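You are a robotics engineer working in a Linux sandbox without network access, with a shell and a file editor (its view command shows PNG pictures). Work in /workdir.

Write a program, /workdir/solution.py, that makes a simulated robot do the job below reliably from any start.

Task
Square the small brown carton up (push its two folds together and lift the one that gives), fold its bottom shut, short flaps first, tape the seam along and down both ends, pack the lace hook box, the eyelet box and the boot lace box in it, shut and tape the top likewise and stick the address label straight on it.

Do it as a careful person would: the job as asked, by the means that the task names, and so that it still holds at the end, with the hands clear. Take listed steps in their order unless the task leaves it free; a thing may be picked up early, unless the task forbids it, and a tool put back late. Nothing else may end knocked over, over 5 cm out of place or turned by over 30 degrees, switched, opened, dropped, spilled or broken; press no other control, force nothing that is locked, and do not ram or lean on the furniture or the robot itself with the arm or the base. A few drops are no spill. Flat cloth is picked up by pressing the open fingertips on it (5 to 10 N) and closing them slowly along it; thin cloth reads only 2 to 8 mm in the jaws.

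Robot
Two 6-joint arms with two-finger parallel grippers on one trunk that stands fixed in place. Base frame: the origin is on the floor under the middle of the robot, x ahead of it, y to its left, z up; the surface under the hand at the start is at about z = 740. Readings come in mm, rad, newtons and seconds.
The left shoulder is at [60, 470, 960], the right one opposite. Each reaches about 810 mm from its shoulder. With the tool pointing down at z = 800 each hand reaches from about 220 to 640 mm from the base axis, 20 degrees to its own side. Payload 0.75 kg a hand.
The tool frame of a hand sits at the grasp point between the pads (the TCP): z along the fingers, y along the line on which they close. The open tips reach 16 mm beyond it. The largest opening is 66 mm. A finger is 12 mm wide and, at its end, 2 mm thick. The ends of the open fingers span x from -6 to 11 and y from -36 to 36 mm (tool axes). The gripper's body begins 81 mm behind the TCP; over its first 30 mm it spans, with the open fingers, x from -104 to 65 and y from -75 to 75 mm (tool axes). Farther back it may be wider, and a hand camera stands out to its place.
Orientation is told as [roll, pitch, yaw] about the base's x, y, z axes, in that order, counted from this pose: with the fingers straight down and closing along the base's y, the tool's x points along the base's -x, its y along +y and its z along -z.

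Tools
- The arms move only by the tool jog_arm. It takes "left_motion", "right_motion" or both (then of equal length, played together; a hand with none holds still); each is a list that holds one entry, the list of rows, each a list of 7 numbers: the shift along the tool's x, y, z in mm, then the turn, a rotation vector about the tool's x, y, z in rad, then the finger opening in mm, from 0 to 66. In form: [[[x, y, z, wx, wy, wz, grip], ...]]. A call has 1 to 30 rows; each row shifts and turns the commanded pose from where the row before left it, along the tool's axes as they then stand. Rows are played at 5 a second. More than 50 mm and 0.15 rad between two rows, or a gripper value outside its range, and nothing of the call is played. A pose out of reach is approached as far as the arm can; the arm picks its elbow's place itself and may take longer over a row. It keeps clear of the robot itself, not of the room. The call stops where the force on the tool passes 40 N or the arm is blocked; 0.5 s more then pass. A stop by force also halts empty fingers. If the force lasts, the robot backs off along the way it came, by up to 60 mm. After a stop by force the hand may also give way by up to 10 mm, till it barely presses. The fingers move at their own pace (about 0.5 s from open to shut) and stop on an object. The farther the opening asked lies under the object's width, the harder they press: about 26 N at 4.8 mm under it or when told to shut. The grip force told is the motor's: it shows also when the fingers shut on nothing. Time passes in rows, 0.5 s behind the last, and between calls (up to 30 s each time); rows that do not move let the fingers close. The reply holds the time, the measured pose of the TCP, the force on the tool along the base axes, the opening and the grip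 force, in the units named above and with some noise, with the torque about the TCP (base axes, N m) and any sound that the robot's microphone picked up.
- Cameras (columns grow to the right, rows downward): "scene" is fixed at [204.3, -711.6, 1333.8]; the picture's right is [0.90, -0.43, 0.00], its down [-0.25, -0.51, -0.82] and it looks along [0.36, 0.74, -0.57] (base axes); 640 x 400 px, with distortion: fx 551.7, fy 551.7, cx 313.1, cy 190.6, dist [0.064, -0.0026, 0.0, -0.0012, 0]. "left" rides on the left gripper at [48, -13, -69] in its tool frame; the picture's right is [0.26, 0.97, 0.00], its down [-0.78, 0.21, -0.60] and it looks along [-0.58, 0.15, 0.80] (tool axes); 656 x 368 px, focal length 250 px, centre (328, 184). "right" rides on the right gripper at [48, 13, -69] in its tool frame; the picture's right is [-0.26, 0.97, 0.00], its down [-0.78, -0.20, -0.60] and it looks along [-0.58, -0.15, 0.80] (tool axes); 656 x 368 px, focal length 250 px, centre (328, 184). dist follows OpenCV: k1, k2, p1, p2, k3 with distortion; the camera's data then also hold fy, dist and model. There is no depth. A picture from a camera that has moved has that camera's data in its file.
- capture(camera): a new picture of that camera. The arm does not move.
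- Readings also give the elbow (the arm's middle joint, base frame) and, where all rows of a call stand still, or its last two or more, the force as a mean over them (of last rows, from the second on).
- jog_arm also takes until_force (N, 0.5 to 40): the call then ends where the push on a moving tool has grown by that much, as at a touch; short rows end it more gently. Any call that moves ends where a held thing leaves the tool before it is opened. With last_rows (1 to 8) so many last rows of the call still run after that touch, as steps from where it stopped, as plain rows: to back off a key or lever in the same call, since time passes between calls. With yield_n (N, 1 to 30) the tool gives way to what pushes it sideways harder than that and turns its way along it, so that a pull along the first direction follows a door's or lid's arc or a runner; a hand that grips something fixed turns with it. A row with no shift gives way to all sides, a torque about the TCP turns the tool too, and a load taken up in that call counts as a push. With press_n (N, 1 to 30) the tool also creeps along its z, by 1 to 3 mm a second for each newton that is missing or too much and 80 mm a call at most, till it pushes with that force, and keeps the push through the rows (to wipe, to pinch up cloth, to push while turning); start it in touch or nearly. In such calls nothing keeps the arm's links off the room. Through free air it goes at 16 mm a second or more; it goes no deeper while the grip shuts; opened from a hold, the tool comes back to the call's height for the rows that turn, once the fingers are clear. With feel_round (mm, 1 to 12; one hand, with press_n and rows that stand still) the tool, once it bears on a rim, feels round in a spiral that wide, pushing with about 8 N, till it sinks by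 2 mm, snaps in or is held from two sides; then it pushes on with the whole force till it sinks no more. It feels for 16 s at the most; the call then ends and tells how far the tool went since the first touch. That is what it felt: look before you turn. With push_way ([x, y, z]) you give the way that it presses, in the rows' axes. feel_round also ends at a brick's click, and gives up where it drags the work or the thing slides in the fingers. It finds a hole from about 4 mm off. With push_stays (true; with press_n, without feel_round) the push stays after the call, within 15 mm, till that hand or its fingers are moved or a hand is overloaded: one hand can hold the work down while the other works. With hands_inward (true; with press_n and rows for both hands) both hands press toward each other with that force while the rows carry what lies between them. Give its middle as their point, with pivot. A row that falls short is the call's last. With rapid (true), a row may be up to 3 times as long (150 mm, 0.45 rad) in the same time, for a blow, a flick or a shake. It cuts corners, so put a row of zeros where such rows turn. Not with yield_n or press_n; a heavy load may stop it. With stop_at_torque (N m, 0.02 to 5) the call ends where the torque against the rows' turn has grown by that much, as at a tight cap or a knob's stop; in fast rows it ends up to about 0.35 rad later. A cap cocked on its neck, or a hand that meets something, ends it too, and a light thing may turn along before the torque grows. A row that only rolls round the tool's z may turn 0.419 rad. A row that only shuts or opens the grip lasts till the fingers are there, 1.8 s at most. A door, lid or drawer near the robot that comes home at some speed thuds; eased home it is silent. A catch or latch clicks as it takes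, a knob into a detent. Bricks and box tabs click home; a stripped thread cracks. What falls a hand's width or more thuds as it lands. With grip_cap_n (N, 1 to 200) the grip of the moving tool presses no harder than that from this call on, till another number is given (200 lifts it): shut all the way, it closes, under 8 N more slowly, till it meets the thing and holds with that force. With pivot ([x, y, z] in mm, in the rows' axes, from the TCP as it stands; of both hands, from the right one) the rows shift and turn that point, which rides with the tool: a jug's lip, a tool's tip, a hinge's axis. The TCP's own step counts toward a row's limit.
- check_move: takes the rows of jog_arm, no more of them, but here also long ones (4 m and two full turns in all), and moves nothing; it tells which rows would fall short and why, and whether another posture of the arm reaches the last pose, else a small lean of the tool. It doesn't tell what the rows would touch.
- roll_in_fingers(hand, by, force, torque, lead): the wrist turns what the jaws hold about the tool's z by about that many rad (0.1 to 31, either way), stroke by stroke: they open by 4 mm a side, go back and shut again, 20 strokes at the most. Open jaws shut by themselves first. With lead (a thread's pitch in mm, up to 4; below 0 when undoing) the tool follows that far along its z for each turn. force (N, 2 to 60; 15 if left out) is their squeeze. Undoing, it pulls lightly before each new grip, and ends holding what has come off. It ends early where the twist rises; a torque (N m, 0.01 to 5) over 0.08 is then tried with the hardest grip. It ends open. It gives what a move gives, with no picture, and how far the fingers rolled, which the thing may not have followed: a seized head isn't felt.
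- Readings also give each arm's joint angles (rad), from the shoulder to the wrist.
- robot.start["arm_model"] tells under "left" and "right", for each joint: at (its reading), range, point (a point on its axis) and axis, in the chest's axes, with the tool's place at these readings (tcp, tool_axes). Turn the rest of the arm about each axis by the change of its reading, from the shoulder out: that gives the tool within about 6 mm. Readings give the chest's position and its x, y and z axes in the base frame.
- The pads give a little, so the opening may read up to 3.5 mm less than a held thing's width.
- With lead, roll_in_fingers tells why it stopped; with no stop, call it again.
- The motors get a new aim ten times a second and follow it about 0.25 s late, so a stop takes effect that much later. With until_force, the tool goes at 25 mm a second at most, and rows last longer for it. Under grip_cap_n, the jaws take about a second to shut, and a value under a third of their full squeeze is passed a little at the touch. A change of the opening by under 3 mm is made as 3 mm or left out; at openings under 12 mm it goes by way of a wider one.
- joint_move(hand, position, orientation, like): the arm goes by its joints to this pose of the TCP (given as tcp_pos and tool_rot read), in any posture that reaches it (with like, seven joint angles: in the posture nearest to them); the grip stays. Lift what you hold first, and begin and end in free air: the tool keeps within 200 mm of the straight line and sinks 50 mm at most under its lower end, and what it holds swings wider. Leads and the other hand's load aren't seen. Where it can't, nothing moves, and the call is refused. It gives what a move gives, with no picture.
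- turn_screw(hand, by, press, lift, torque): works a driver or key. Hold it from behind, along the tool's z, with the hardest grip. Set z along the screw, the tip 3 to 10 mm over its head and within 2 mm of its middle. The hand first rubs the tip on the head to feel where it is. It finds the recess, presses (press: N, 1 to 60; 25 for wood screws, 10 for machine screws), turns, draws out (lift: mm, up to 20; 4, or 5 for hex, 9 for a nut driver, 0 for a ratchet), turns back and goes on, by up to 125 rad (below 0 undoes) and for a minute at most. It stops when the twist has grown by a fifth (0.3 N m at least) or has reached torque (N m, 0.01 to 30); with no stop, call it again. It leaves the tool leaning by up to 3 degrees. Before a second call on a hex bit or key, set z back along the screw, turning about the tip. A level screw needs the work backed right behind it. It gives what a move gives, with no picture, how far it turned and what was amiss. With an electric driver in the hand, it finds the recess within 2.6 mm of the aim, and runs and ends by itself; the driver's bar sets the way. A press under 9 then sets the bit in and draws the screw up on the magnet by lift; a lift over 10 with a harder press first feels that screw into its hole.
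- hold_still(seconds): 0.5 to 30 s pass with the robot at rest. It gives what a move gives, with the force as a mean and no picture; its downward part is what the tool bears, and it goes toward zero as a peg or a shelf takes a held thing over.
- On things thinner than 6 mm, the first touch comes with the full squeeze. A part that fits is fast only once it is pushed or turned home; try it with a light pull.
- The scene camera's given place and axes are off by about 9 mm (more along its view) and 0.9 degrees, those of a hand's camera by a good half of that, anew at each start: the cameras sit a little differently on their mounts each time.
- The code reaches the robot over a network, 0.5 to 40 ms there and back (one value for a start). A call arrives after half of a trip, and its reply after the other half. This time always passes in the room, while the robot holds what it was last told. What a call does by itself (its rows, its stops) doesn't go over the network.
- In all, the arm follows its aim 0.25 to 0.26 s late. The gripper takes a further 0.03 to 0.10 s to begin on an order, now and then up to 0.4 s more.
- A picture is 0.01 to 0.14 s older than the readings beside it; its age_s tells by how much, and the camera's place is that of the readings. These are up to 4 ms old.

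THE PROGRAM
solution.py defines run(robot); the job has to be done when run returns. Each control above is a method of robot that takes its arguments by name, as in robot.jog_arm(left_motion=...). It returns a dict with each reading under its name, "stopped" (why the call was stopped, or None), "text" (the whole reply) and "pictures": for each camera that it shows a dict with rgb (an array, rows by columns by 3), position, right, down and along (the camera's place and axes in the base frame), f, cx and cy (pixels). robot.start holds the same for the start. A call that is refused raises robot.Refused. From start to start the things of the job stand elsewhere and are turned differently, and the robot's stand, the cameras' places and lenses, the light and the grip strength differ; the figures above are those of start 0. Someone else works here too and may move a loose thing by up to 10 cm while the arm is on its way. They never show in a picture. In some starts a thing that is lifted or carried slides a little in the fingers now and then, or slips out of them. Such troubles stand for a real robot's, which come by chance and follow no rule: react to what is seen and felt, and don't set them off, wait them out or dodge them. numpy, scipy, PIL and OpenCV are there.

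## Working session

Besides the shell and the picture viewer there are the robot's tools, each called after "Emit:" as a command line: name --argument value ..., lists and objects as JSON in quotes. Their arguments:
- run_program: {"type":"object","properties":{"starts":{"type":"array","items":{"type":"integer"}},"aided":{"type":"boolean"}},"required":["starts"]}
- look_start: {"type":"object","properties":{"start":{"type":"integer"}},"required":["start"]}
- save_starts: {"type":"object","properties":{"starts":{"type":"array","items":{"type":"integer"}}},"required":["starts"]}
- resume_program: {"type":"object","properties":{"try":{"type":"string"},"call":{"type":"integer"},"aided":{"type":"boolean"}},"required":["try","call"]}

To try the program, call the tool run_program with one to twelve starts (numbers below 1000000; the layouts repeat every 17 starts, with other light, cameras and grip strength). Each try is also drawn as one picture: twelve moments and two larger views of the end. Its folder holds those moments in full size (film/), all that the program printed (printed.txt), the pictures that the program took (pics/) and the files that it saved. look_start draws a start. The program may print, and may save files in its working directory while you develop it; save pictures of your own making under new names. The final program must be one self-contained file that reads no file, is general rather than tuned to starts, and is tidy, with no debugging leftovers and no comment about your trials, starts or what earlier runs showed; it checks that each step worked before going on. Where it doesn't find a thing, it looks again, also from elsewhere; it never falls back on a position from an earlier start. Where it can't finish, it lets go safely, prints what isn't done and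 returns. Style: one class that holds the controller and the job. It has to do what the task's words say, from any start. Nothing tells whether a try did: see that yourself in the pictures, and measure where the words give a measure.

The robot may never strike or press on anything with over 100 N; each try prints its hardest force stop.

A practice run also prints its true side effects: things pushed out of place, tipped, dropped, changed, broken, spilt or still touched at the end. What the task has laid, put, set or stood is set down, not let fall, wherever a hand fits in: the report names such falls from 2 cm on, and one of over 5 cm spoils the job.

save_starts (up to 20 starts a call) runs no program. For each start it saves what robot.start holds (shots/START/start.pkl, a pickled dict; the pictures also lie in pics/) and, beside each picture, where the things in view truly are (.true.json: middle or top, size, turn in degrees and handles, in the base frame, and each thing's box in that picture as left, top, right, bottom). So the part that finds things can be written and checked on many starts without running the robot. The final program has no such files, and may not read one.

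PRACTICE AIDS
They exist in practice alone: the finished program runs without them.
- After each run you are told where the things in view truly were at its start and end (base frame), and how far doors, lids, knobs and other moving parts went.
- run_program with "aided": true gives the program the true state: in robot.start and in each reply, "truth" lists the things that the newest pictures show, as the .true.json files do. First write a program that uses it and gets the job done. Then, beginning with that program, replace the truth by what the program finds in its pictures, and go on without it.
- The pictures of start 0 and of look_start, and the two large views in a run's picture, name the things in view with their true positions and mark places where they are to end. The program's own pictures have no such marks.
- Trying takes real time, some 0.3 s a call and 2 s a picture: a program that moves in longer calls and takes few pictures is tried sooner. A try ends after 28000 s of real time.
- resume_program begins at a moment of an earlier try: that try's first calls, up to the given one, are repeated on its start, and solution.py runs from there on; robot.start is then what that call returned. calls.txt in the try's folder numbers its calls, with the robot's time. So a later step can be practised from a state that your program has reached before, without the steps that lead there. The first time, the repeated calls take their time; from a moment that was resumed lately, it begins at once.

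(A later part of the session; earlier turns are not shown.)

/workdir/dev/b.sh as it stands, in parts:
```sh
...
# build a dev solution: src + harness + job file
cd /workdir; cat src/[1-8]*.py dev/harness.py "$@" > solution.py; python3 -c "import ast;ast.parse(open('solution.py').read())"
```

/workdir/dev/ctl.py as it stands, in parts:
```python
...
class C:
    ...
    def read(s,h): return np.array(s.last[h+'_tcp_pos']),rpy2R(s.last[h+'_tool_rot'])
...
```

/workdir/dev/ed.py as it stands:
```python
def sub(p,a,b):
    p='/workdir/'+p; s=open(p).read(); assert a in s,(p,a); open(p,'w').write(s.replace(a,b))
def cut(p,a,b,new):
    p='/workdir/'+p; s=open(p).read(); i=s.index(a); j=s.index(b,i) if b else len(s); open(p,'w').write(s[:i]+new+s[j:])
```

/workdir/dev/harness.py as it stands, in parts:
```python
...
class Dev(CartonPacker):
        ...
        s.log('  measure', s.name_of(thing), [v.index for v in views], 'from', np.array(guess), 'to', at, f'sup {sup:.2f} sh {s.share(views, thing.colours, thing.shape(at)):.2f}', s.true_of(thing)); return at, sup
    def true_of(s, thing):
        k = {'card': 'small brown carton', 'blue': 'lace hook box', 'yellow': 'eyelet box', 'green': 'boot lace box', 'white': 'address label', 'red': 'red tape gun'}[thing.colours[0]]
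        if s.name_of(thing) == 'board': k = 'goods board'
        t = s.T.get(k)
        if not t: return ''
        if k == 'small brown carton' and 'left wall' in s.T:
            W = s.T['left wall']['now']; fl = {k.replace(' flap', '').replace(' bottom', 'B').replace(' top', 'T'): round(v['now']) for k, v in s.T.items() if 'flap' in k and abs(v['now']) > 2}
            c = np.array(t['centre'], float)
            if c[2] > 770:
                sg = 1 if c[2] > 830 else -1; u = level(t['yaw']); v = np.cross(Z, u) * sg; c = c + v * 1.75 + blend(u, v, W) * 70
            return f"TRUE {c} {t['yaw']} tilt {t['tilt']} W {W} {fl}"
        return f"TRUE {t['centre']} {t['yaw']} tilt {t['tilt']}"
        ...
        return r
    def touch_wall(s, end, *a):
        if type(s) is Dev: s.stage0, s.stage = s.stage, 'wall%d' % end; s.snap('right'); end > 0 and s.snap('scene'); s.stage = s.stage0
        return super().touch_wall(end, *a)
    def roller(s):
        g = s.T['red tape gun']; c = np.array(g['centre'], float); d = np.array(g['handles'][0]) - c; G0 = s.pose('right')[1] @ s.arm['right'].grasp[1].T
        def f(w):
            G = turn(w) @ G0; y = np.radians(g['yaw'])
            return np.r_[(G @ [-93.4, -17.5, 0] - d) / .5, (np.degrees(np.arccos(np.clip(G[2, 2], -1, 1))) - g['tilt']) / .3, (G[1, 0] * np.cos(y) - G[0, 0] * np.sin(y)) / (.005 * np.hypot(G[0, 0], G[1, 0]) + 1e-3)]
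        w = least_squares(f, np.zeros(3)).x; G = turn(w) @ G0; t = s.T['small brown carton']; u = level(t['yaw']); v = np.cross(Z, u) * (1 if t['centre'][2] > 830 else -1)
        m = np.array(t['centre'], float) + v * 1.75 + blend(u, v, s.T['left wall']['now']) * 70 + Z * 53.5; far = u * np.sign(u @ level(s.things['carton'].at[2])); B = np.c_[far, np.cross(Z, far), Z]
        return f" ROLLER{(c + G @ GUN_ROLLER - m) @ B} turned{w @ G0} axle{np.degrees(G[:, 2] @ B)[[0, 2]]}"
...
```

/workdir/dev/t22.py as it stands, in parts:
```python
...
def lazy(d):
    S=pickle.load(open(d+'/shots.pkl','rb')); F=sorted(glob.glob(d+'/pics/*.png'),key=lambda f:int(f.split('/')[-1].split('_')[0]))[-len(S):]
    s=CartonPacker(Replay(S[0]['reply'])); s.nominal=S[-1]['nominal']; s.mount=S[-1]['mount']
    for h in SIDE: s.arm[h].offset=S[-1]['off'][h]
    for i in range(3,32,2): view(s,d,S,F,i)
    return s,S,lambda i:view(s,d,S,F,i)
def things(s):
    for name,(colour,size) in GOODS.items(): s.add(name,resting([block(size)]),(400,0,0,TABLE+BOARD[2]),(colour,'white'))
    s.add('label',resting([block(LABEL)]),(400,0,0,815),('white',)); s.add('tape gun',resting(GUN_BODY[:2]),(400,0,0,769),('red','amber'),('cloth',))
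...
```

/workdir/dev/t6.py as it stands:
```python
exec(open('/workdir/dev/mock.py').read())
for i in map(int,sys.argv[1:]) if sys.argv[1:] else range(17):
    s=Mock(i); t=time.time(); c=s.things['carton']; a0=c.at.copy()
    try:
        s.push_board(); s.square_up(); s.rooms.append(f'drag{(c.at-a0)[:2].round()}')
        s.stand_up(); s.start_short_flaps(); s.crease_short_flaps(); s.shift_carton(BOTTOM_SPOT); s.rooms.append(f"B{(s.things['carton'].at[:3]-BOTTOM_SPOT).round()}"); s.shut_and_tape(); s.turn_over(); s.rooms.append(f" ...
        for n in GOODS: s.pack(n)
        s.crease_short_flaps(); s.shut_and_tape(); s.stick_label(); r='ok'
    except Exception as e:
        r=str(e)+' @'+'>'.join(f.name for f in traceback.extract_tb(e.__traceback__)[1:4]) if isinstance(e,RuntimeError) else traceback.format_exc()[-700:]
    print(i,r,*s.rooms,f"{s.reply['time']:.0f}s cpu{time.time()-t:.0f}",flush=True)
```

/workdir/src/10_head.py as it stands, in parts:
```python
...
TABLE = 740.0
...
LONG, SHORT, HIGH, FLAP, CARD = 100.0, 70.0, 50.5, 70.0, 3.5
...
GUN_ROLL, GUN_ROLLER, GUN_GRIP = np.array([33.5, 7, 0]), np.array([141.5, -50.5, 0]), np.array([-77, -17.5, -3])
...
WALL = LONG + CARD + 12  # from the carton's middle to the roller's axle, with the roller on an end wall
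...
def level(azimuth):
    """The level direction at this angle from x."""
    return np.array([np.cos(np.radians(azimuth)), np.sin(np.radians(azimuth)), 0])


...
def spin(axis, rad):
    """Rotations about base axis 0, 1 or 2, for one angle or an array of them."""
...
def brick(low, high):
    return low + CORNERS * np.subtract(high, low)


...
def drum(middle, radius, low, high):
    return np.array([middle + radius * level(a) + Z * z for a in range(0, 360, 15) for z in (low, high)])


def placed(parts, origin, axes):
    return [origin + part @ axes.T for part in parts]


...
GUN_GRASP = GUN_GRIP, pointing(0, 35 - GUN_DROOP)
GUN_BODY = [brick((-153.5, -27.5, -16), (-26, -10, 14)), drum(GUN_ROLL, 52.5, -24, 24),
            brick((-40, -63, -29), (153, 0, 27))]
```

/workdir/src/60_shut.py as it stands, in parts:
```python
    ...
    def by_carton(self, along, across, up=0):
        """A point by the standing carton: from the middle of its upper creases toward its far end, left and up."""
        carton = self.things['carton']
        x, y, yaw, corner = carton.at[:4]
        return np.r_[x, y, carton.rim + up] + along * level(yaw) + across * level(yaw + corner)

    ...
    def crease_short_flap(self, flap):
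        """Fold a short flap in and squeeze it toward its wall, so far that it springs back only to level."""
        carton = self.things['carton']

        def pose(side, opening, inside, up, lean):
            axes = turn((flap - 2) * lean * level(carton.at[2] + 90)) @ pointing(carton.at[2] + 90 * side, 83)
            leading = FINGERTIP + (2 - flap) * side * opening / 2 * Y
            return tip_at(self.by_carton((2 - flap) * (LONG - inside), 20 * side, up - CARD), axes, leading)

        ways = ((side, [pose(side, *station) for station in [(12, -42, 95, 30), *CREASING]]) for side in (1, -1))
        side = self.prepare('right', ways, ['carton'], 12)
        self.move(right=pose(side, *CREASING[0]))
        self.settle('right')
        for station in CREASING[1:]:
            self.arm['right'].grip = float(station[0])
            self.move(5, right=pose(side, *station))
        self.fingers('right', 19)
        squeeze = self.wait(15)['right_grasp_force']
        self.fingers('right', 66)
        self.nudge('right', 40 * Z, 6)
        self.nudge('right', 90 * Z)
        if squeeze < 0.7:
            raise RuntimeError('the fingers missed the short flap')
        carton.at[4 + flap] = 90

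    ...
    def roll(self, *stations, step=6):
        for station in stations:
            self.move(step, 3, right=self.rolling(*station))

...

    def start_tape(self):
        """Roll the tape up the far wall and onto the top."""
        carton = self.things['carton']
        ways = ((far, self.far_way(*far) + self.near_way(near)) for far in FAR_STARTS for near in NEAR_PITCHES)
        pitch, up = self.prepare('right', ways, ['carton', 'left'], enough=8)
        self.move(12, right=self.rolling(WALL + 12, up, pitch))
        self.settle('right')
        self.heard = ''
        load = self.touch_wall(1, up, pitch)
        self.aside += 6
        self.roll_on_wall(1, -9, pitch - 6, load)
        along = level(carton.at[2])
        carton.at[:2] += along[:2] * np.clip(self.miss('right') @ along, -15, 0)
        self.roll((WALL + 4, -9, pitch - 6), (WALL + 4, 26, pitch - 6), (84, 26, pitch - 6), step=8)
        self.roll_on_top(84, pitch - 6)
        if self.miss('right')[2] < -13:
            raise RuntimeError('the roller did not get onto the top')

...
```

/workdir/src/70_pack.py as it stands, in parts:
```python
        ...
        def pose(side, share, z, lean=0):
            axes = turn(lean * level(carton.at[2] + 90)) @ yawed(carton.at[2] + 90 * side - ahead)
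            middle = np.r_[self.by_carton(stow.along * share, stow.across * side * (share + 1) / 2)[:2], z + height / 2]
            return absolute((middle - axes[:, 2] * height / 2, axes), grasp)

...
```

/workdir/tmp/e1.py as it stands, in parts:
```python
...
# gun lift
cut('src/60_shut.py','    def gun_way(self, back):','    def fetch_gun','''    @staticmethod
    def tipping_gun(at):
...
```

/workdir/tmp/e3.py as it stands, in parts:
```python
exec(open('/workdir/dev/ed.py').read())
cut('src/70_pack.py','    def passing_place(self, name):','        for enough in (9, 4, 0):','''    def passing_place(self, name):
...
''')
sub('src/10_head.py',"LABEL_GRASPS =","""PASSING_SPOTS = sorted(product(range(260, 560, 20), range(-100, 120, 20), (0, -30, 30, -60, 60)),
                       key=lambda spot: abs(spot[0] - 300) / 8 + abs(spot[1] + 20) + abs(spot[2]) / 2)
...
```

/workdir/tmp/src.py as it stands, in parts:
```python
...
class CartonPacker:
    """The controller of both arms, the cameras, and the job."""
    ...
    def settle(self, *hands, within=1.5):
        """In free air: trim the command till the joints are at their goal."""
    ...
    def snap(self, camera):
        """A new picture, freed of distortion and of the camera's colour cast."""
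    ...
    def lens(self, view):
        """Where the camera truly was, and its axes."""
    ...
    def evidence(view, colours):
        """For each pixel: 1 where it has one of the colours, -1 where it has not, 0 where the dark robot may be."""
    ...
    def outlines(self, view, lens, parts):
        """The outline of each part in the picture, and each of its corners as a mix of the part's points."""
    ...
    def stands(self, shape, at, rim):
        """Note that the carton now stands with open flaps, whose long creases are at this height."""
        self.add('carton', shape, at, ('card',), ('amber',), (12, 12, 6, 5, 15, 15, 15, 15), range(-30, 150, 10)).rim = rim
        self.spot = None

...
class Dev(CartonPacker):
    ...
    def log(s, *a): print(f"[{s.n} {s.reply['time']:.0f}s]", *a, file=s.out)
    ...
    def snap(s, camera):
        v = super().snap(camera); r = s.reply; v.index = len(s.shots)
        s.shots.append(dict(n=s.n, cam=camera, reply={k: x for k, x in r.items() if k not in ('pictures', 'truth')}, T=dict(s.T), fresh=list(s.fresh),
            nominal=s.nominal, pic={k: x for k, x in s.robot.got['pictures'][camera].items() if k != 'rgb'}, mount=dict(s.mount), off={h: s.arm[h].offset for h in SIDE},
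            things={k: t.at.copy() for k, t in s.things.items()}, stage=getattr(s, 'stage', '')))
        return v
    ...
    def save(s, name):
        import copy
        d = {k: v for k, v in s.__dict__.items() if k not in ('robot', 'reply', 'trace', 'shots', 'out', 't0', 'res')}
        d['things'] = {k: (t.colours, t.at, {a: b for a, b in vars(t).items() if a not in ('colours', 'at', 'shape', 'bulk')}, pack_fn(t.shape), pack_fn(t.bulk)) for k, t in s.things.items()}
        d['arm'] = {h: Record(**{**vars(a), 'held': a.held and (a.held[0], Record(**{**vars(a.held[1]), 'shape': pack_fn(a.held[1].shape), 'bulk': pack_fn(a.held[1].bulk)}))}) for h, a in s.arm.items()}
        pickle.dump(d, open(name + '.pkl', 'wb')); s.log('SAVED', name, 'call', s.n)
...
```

View /workdir/tmp/v.png

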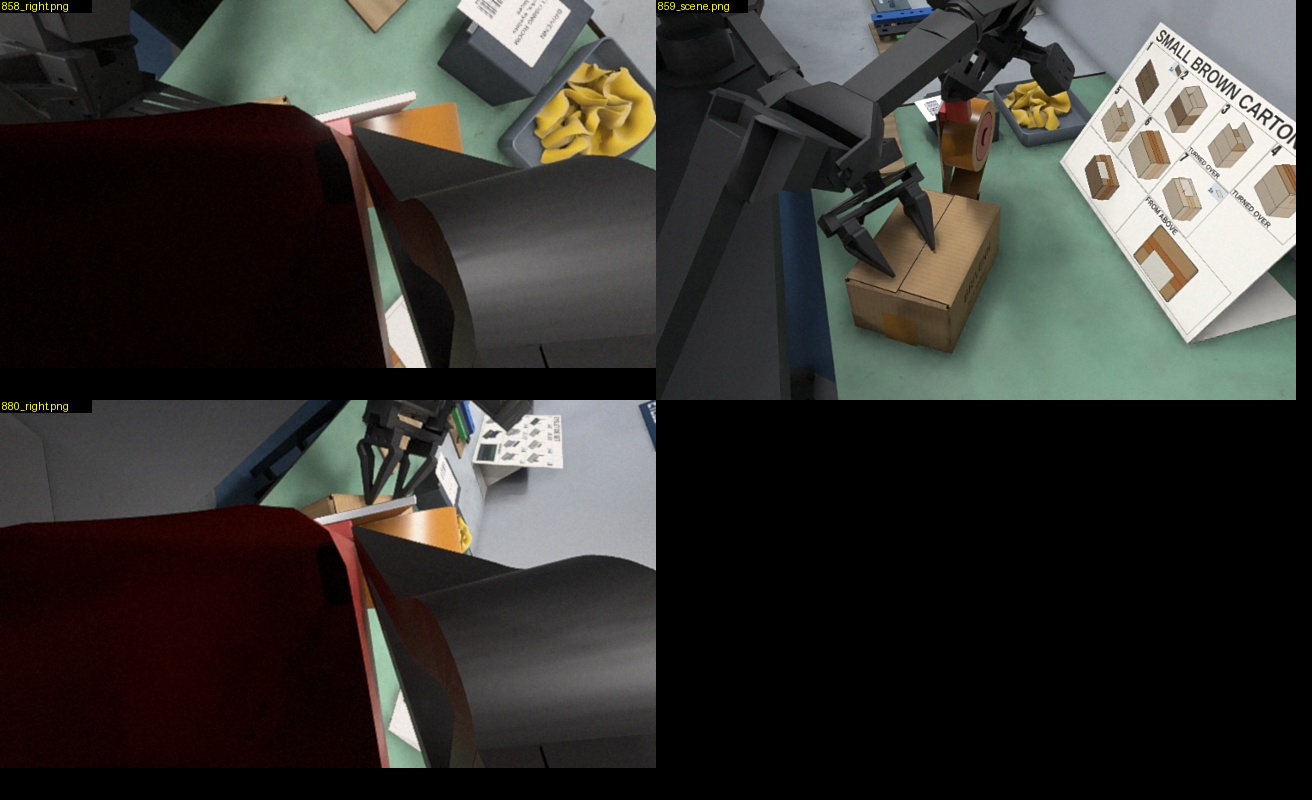

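```bash
cd /workdir; grep -h "END real" runs/095*/log.txt | sed 's/.*real//' | tr '\n' ' '; cat dev/t22.py | head -24 | cut -c1-220; cat > dev/t45.py <<'E'
exec(open('/workdir/dev/t22.py').read().split("if __name__")[0])
s,S,V=lazy('/workdir/runs/096_start153')
i=[i for i,x in enumerate(S) if x['stage']=='wall1' and x['cam']=='scene'][0]
v=V(i); s.reply=S[i]['reply']; p,R=s.pose('right'); G=R@GUN_GRASP[1].T
parts=placed([GUN_BODY[0],GUN_BODY[1],drum(GUN_ROLLER,12,-24,24)],p-G@GUN_GRIP,G)
im=cv2.resize(v.rgb,None,fx=5,fy=5,interpolation=cv2.INTER_CUBIC); raw=im.copy()
for px,_ in s.outlines(v,s.lens(v),parts): cv2.polylines(im,[np.round(px*5+2).astype(np.int32)],True,(0,255,255),1)
ev=cv2.resize(((s.evidence(v,('red','amber','cloth'))+1)*127).astype(np.uint8),None,fx=5,fy=5,interpolation=cv2.INTER_NEAREST)
c=lambda a:a[350:1200,1300:1850]
from PIL import Image; Image.fromarray(np.hstack([c(raw),c(im),c(np.dstack([ev]*3))])).save('/workdir/tmp/v.png')
E
python3 dev/t45.py
```

```text
 2527  2612  2535  2537  2173  2102  2079  2053  2575  2413  1696  2366 exec(open('/workdir/dev/off.py').read())
import re
def view(s,d,S,F,i):
    x=S[i]; rgb=cv2.imread(F[i])[...,::-1].copy(); s.reply=x['reply']; v=replay(s,{'pictures':{x['cam']:{**x['pic'],'rgb':rgb}}}); v.rgb=rgb; return v
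def lazy(d):
    S=pickle.load(open(d+'/shots.pkl','rb')); F=sorted(glob.glob(d+'/pics/*.png'),key=lambda f:int(f.split('/')[-1].split('_')[0]))[-len(S):]
    s=CartonPacker(Replay(S[0]['reply'])); s.nominal=S[-1]['nominal']; s.mount=S[-1]['mount']
    for h in SIDE: s.arm[h].offset=S[-1]['off'][h]
    for i in range(3,32,2): view(s,d,S,F,i)
    return s,S,lambda i:view(s,d,S,F,i)
def things(s):
    for name,(colour,size) in GOODS.items(): s.add(name,resting([block(size)]),(400,0,0,TABLE+BOARD[2]),(colour,'white'))
    s.add('label',resting([block(LABEL)]),(400,0,0,815),('white',)); s.add('tape gun',resting(GUN_BODY[:2]),(400,0,0,769),('red','amber'),('cloth',))
if __name__=='__main__':
  for d in sorted(glob.glob('/workdir/runs/090_start*')):
    s,S,V=lazy(d); things(s); out=[]
    for l in open(d+'/log.txt'):
        m=re.search(r'measure (label|tape gun|\w+ \w*\s?box) \[(\d+)\] from \[([^]]*)\] to \[([^]]*)\].*TRUE \[([^]]*)\]',l)
        if not m: continue
        at=np.array(m[4].split(),float); tr=np.array(m[5].split(','),float)
        if at[1]<-120 and m[1]!='tape gun': continue
        t=s.things[m[1]]; v=V(int(m[2])); a,sup=s.align([v],t.colours,t.shape,at,(12,12,8,12),(7,4,3))
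        out.append(f"{m[1][:4]}/{v.camera[0]} dz{a[3]-at[3]:.0f} ({sup:.1f})")
    print(d[-3:],' | '.join(out))Traceback (most recent call last):
  File "/workdir/dev/t45.py", line 2, in <module>
    s,S,V=lazy('/workdir/runs/096_start153')
          ~~~~^^^^^^^^^^^^^^^^^^^^^^^^^^^^^^
  File "<string>", line 9, in lazy
  File "<string>", line 4, in view
IndexError: list index out of range
```

View /workdir/tmp/v.png

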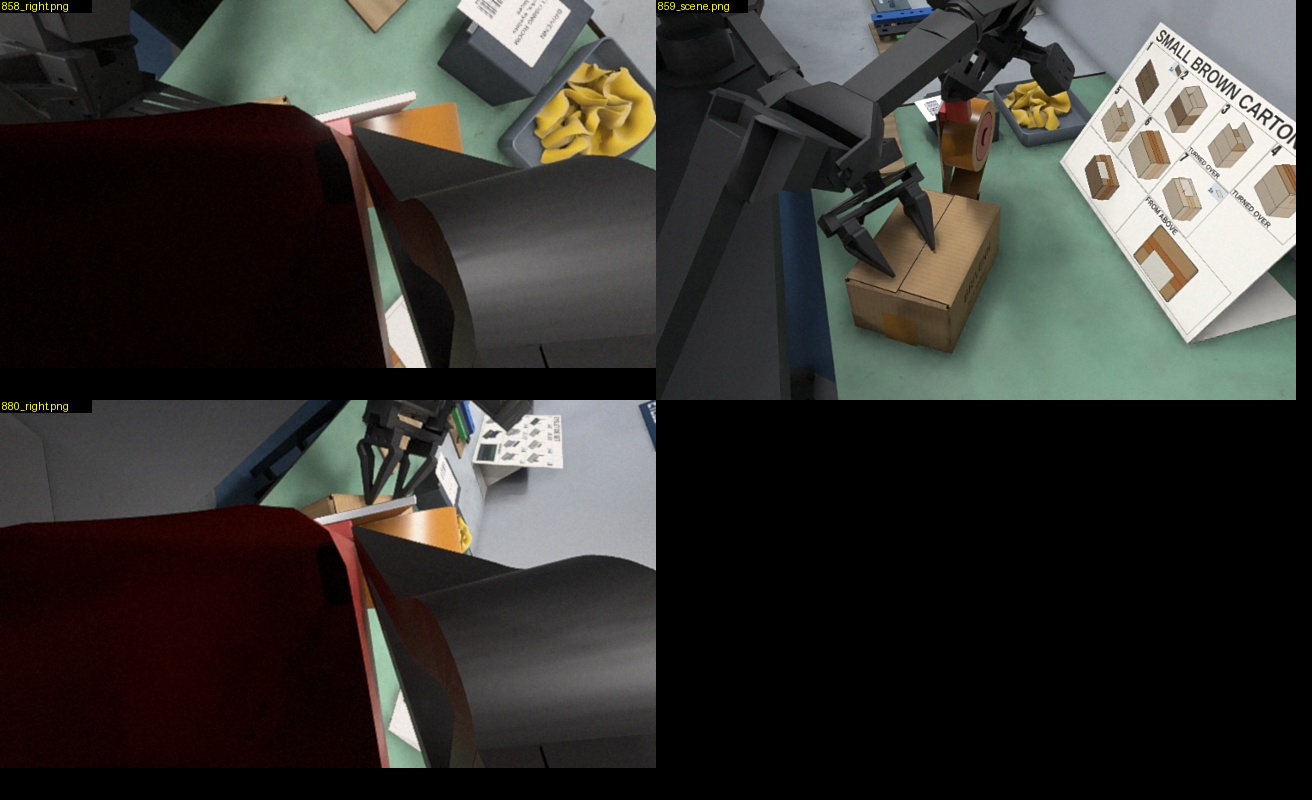

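```bash
cd /workdir; sed -i 's/for i in range(3,32,2): view/for i in range(3,min(32,len(S)),2): view/' dev/t22.py; python3 dev/t45.py
```

```text
(no output)
```

View /workdir/tmp/v.png

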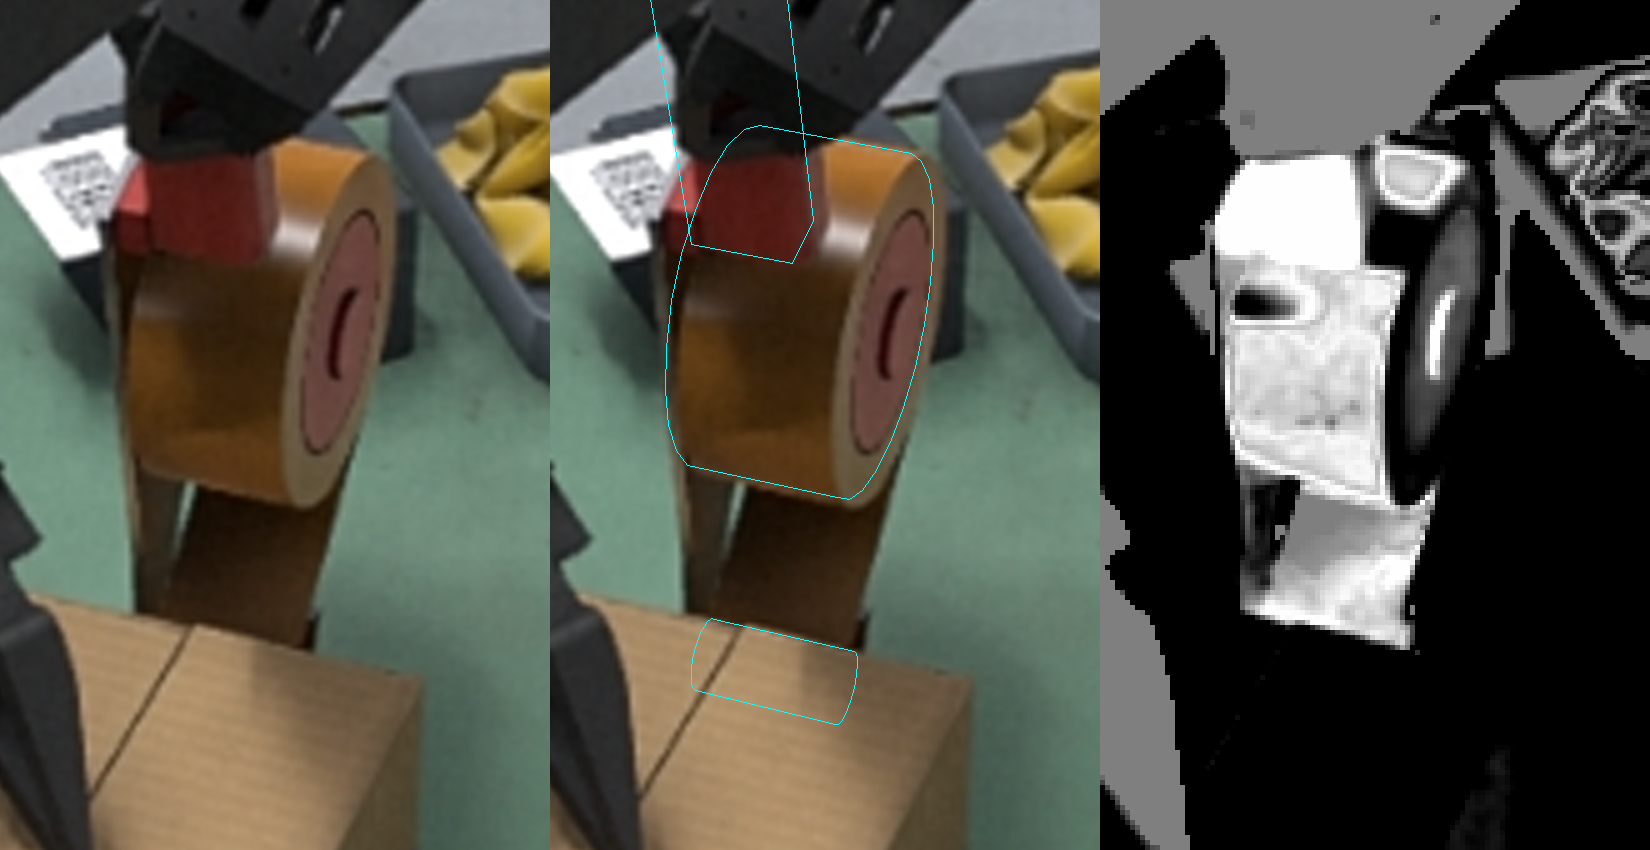

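```bash
cd /workdir; cat > tmp/e4.py <<'E'
exec(open('/workdir/dev/ed.py').read())
sub('src/10_head.py',"""            brick((-40, -63, -29), (153, 0, 27))]
""","""            brick((-40, -63, -29), (153, 0, 27))]
GUN_OUTLINE = [np.vstack([GUN_BODY[1], drum(GUN_ROLLER, 12, -24, 24)]), brick((-40, -45, -29), (141, 0, -26))]
""")
sub('src/60_shut.py','''    def start_tape(self):''','''    def sight_gun(self):
        """See from the scene camera how far the roller stands beside the seam, and aim off by that much."""
        carton, (point, axes) = self.things['carton'], self.pose('right')
        left = level(carton.at[2] + 90)

        def gun(aside, swing):
            turned = axes @ GUN_GRASP[1].T @ spin(1, np.radians(swing))
            return point + aside * left - turned @ GUN_GRIP, turned

        def shape(at):
            return placed(carton.shape(carton.at), np.r_[at[:2], 0], np.eye(3)) + placed(GUN_OUTLINE, *gun(*at[2:]))

        both = Record(shape=shape, colours=('card', 'amber', 'red', 'cloth'), spread=(6, 6, 4, 4), least=-np.inf)
        at, support = self.measure([self.snap('scene')], both, np.zeros(4))
        origin, turned = gun(*at[2:])
        off = (origin + turned @ GUN_ROLLER - self.by_carton(0, 0) - np.r_[at[:2], 0]) @ left
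        if support > 0.5:
            if abs(off - self.aside) > 28 + 8 * self.retries:
                raise RuntimeError('the gun has turned in the fingers')
            self.aside -= off + 3

    def start_tape(self):''')
E
python3 tmp/e4.py; cat > dev/t46.py <<'E'
exec(open('/workdir/dev/t22.py').read().split("if __name__")[0])
from PIL import Image
ims=[]
for d in sorted(sum((glob.glob('/workdir/runs/'+a+'*') for a in sys.argv[1:]),[])):
  s,S,V=lazy(d); L=open(d+'/log.txt').read().split('\n')
  for i,x in enumerate(S):
    if not(x['stage'] in('wall1','sight') and x['cam']=='scene'): continue
    v=V(i); s.reply=x['reply']; s.snap=lambda c:v; at=x['things']['carton']; up=x['T']['small brown carton']['centre'][2]>830
    s.stands(upturned_carton if up else upright_carton,at,TABLE+FLAP+2*HIGH if up else TABLE+CARD+2*HIGH-1)
    got={}
    def measure(views,thing,guess):
        a,sup=CartonPacker.measure(s,views,thing,guess); got.update(a=a,sup=sup,sh=thing.shape(a)); return a,sup
    s.measure=measure; s.aside=-3; s.retries=9; s.sight_gun()
    tr=[re.search(r'ROLLER\[([^]]*)\] turned\[([^]]*)\]',l) for l in L if l.startswith('[') and 'ROLLER' in l and x['n']-3<=int(l[1:].split()[0])<x['n']]
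    print(d[-3:],x['n'],got['a'],round(got['sup'],2),'off %.1f'%(-3-s.aside-3),'TRUE',tr and (tr[-1][1],tr[-1][2]))
    im=cv2.resize(v.rgb,None,fx=2,fy=2,interpolation=cv2.INTER_CUBIC)
    for px,_ in s.outlines(v,s.lens(v),got['sh'][-2:]): cv2.polylines(im,[np.round(px*2+.5).astype(np.int32)],True,(0,255,255),1)
    c=np.clip(px.mean(0)*2,[110,170],[1170,600]).astype(int); ims.append(im[c[1]-170:c[1]+190,c[0]-100:c[0]+100])
while len(ims)%8 and len(ims)>8: ims.append(ims[0]*0)
Image.fromarray(np.vstack([np.hstack(ims[k:k+8]) for k in range(0,len(ims),8)])).save('/workdir/tmp/v.png')
E
python3 dev/t46.py 096
```

```text
153 802 [ 1.6  1.5 -7.1  1.7] 0.81 off -2.4 TRUE ('123.2  0.7 -41.4', '0.2 -0 -0.3')
```

```bash
cd /workdir; cat > tmp/e5.py <<'E'
exec(open('/workdir/dev/ed.py').read())
sub('src/60_shut.py',"            self.aside -= off + 3\n","            self.aside -= off\n")
sub('src/60_shut.py',"""        self.settle('right')
        self.heard = ''
""","""        self.settle('right')
        self.sight_gun()
        self.roll((WALL + 12, up, pitch))
        self.heard = ''
""")
cut('dev/harness.py',"    def touch_wall(s, end, *a):","    def roller(s):","""    def sight_gun(s):
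        s.stage0, s.stage = getattr(s, 'stage', ''), 'sight'
        try: super().sight_gun()
        finally: s.stage = s.stage0; s.log('  SIGHT aside', s.aside)
""")
sub('dev/harness.py',"    def true_of(s, thing):\n","    def true_of(s, thing):\n        if len(thing.colours) == 4: return ''\n")
E
python3 tmp/e5.py; sed -i "s/'off %.1f'%(-3-s.aside-3)/'off %.1f'%(-3-s.aside)/" dev/t46.py; python3 dev/t6.py 3 | cut -c1-200; rm -rf tmp/src_097; cp -r src tmp/src_097; dev/b.sh dev/j3.py; cat tmp/stop
```

```text
3 ok drag[-25.  37.] B[ 10. -10.   0.] U[ 379. -190.   25.] T[0. 0. 0.] P[300.   0.   0. 740.] P[300.   0.   0. 740.] P[300.   0.   0. 740.] 1161s cpu12
none
```

Emit:
run_program --starts '[170,171,174,175,177,180,181,182,183,184,185,186]' --aided true

```text
start 170: the program ran to its end; ended at 2146 s after 1020 calls; force stops 6, the hardest at 44 N; side effects: findings is still touched; picture: runs/097_start170/film.png
truly, at the start (base frame, mm): small brown carton middle [475.0, -49.0, 742.0], turned -81.0 degrees; lace hook box middle [338.0, 154.0, 766.0], turned 86.0 degrees; small brown carton inside top [431.0, -57.0, 813.0], turned -81.0 degrees; eyelet box middle [344.0, 241.0, 765.0], turned 86.0 degrees; boot lace box middle [351.0, 325.0, 764.0], turned 86.0 degrees; address label middle [514.0, 203.0, 815.0], turned -82.0 degrees; small brown carton back bottom flap middle [413.0, -202.0, 751.0], turned to 0.0 degrees (shut 90.0, open 0.0); small brown carton front bottom flap middle [390.0, -63.0, 742.0], turned to 0.0 degrees (shut 90.0, open 0.0); small brown carton right bottom flap middle [421.0, -231.0, 744.0], turned to -0.0 degrees (shut 90.0, open 0.0); small brown carton back wall middle [498.0, -187.0, 751.0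], turned to 178.0 degrees (shut 90.0, open 0.0); goods board middle [344.0, 239.0, 744.0], turned 86.0 degrees; small brown carton left bottom flap middle [389.0, -33.0, 748.0], turned to 0.0 degrees (shut 90.0, open 0.0); small brown carton right wall middle [503.0, -217.0, 744.0], turned to 2.0 degrees (shut 90.0, open 0.0); small brown carton left wall middle [470.0, -20.0, 748.0], turned to 2.0 degrees (shut 90.0, open 0.0); label feeder middle [539.0, 206.0, 777.0], turned -82.0 degrees; small brown carton back top flap middle [583.0, -173.0, 751.0], turned to 0.0 degrees (shut 90.0, open 0.0)
truly, at the end (base frame, mm): small brown carton middle [243.0, -229.0, 792.0], turned 47.0 degrees; boot lace box middle [286.0, -247.0, 837.0], turned -132.0 degrees; address label middle [514.0, 203.0, 815.0], turned -82.0 degrees; orange t-shirt middle [456.0, -848.0, 784.0], its own corners (two of the hem, then the upper outer ends) [[550.0, -839.0, 744.0], [446.0, -867.0, 742.0], [537.0, -719.0, 752.0], [525.0, -907.0, 741.0]], the middle of its top edge [346.0, -815.0, 744.0], 12% lying open; edge fence middle [543.0, 602.0, 769.0], turned -180.0 degrees; small brown carton left top flap middle [224.0, -355.0, 875.0], turned to 0.1 degrees (shut 90.0, open 0.0); striker plate middle [543.0, 664.0, 765.0], turned -180.0 degrees; goods board middle [344.0, 239.0, 744.0], turned 86.0 degrees; plate board middle [543.0, 668.0, 750.0], turned -90.0 degrees
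truly, parts that move: small brown carton back bottom flap turns from 90 (shut) to 0 (open) degrees: 0 at the start, -7.6 to 90.9 on the way, 90 at the end; small brown carton front bottom flap turns from 90 (shut) to 0 (open) degrees: 0 at the start, 0 to 90.9 on the way, 89.9 at the end; small brown carton right bottom flap turns from 90 (shut) to 0 (open) degrees: -0 at the start, -0 to 154.6 on the way, 89.7 at the end; small brown carton back wall turns from 90 (shut) to 0 (open) degrees: 178 at the start, 45 to 178 on the way, 87.4 at the end; small brown carton left bottom flap turns from 90 (shut) to 0 (open) degrees: 0 at the start, 0 to 154.1 on the way, 89.7 at the end; small brown carton right wall turns from 90 (shut) to 0 (open) degrees: 2 at the start, 2 to 135 on the way, 92.6 at the end; small brown carton left wall turns from 90 (shut) to 0 (open) degrees: 2 at the start, 2 to 135 on the way, 92.6 at the end; small brown carton back top flap turns from 90 (shut) to 0 (open) degrees: 0 at the start, -1.1 to 119.8 on the way, 62.5 at the end
Trouble in tape1: the tape did not stick.
Trouble in turn: there is no free place for the carton.
Trouble in shift2: the move was stopped (stopped in row 8 (right hand): the force on the tool passed its limit at 42 N (the readings are from after the stop); the commanded pose is now the measured one).
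Trouble in pack0: the move was stopped (stopped in row 5 (right hand): the force on the tool passed its limit at 40 N (the readings are from after the stop); the commanded pose is now the measured one).
Trouble in pack0: the fingers missed the lace hook box.
Trouble in pack0: the move was stopped (stopped in row 9 (right hand): the force on the tool passed its limit at 40 N (the readings are from after the stop); the commanded pose is now the measured one).
Trouble in crease2: the fingers missed the short flap.
Trouble in crease2: the move was stopped (stopped in row 5 (right hand): the force on the tool passed its limit at 40 N (the readings are from after the stop); the commanded pose is now the measured one).
Trouble in crease2: the move was stopped (stopped in row 1 (right hand): the force on the tool passed its limit at 44 N (the readings are from after the stop); the commanded pose is now the measured one).
Trouble in crease2: the move was stopped (stopped in row 2 (right hand): the force on the tool passed its limit at 40 N (the readings are from after the stop); the commanded pose is now the measured one).

start 171: the program ran to its end; ended at 1583 s after 779 calls; force stops 0; side effects: none; picture: runs/097_start171/film.png
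truly, at the start (base frame, mm): small brown carton middle [366.0, -154.0, 742.0], turned -81.0 degrees; lace hook box middle [353.0, 269.0, 766.0], turned -95.0 degrees; small brown carton inside top [322.0, -161.0, 813.0], turned -81.0 degrees; eyelet box middle [346.0, 183.0, 765.0], turned -95.0 degrees; boot lace box middle [338.0, 99.0, 764.0], turned -95.0 degrees; address label middle [506.0, 170.0, 815.0], turned -81.0 degrees; small brown carton left wall middle [362.0, -125.0, 748.0], turned to 2.0 degrees (shut 90.0, open 0.0); goods board middle [346.0, 185.0, 744.0], turned -95.0 degrees; small brown carton left bottom flap middle [280.0, -137.0, 748.0], turned to 0.0 degrees (shut 90.0, open 0.0); small brown carton front bottom flap middle [281.0, -167.0, 742.0], turned to 0.0 degrees (shut 90.0, open 0.0); small brown carton left top flap middle [443.0, -112.0, 748.0], turned to 0.0 degrees (shut 90.0, open 0.0); small brown carton front top flap middle [452.0, -141.0, 742.0], turned to 0.0 degrees (shut 90.0, open 0.0); label feeder middle [532.0, 174.0, 777.0], turned -81.0 degrees; small brown carton back wall middle [388.0, -293.0, 751.0], turned to 178.0 degrees (shut 90.0, open 0.0); small brown carton back bottom flap middle [302.0, -306.0, 751.0], turned to 0.0 degrees (shut 90.0, open 0.0); small brown carton back top flap middle [473.0, -280.0, 751.0], turned to 0.0 degrees (shut 90.0, open 0.0)
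truly, at the end (base frame, mm): small brown carton middle [317.0, -159.0, 792.0], turned 51.0 degrees; address label middle [373.0, -196.0, 845.0], turned 141.0 degrees; orange t-shirt middle [456.0, -847.0, 783.0], its own corners (two of the hem, then the upper outer ends) [[550.0, -839.0, 744.0], [446.0, -867.0, 742.0], [536.0, -718.0, 752.0], [525.0, -907.0, 741.0]], the middle of its top edge [346.0, -815.0, 744.0], 12% lying open; edge fence middle [543.0, 602.0, 769.0], turned -180.0 degrees; striker plate middle [543.0, 664.0, 765.0], turned -180.0 degrees
truly, parts that move: small brown carton left wall turns from 90 (shut) to 0 (open) degrees: 2 at the start, 2 to 135 on the way, 87.4 at the end; small brown carton left bottom flap turns from 90 (shut) to 0 (open) degrees: 0 at the start, 0 to 151.6 on the way, 89.7 at the end; small brown carton front bottom flap turns from 90 (shut) to 0 (open) degrees: 0 at the start, 0 to 90.6 on the way, 90 at the end; small brown carton left top flap turns from 90 (shut) to 0 (open) degrees: 0 at the start, 0 to 152.1 on the way, 92.1 at the end; small brown carton front top flap turns from 90 (shut) to 0 (open) degrees: 0 at the start, -0.8 to 90.5 on the way, 90.4 at the end; small brown carton back wall turns from 90 (shut) to 0 (open) degrees: 178 at the start, 45 to 178 on the way, 92.6 at the end; small brown carton back bottom flap turns from 90 (shut) to 0 (open) degrees: 0 at the start, -17.7 to 90.5 on the way, 90 at the end; small brown carton back top flap turns from 90 (shut) to 0 (open) degrees: 0 at the start, -1.8 to 90.4 on the way, 90.1 at the end
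Trouble in pack2: the fingers missed the boot lace box.

start 174: the program ran to its end; ended at 2123 s after 1059 calls; force stops 0; side effects: none; picture: runs/097_start174/film.png
truly, at the start (base frame, mm): small brown carton middle [396.0, -182.0, 742.0], turned -97.0 degrees; lace hook box middle [296.0, 14.0, 766.0], turned 83.0 degrees; small brown carton inside top [352.0, -177.0, 813.0], turned -97.0 degrees; eyelet box middle [308.0, 100.0, 765.0], turned 83.0 degrees; boot lace box middle [318.0, 183.0, 764.0], turned 83.0 degrees; address label middle [464.0, 111.0, 815.0], turned -105.0 degrees; goods board middle [307.0, 98.0, 744.0], turned 83.0 degrees; label feeder middle [489.0, 104.0, 777.0], turned -105.0 degrees; small brown carton left bottom flap middle [318.0, -142.0, 748.0], turned to 0.0 degrees (shut 90.0, open 0.0); small brown carton front bottom flap middle [310.0, -172.0, 742.0], turned to 0.0 degrees (shut 90.0, open 0.0); small brown carton left wall middle [399.0, -152.0, 748.0], turned to 2.0 degrees (shut 90.0, open 0.0); small brown carton back bottom flap middle [293.0, -311.0, 751.0], turned to 0.0 degrees (shut 90.0, open 0.0); small brown carton left top flap middle [481.0, -162.0, 748.0], turned to 0.0 degrees (shut 90.0, open 0.0); small brown carton back wall middle [379.0, -321.0, 751.0], turned to 178.0 degrees (shut 90.0, open 0.0); small brown carton front top flap middle [482.0, -192.0, 742.0], turned to 0.0 degrees (shut 90.0, open 0.0); small brown carton back top flap middle [465.0, -331.0, 751.0], turned to 0.0 degrees (shut 90.0, open 0.0)
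truly, at the end (base frame, mm): small brown carton middle [296.0, -163.0, 792.0], turned 53.0 degrees; address label middle [350.0, -197.0, 845.0], turned 143.0 degrees; small brown carton left top flap middle [315.0, -256.0, 837.0], turned to 92.6 degrees (shut 90.0, open 0.0); red tape gun middle [421.0, -547.0, 769.0], turned 10.0 degrees; small brown carton back top flap middle [386.0, -223.0, 843.0], turned to 90.2 degrees (shut 90.0, open 0.0); edge fence middle [493.0, 552.0, 769.0], turned -180.0 degrees; small brown carton front top flap middle [325.0, -185.0, 843.0], turned to 90.4 degrees (shut 90.0, open 0.0); striker plate middle [493.0, 614.0, 765.0], turned -180.0 degrees; plate board middle [493.0, 618.0, 750.0], turned -90.0 degrees; small brown carton right top flap middle [396.0, -152.0, 839.0], turned to 91.0 degrees (shut 90.0, open 0.0)
truly, parts that move: small brown carton left bottom flap turns from 90 (shut) to 0 (open) degrees: 0 at the start, 0 to 151.5 on the way, 89.7 at the end; small brown carton front bottom flap turns from 90 (shut) to 0 (open) degrees: 0 at the start, 0 to 90.4 on the way, 90 at the end; small brown carton left wall turns from 90 (shut) to 0 (open) degrees: 2 at the start, 2 to 135 on the way, 87.3 at the end; small brown carton back bottom flap turns from 90 (shut) to 0 (open) degrees: 0 at the start, -17 to 90.4 on the way, 90 at the end; small brown carton left top flap turns from 90 (shut) to 0 (open) degrees: 0 at the start, 0 to 152.4 on the way, 92.6 at the end; small brown carton back wall turns from 90 (shut) to 0 (open) degrees: 178 at the start, 45 to 178 on the way, 92.7 at the end; small brown carton front top flap turns from 90 (shut) to 0 (open) degrees: 0 at the start, -7.9 to 90.6 on the way, 90.4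 at the end; small brown carton back top flap turns from 90 (shut) to 0 (open) degrees: 0 at the start, -2.1 to 90.5 on the way, 90.2 at the end
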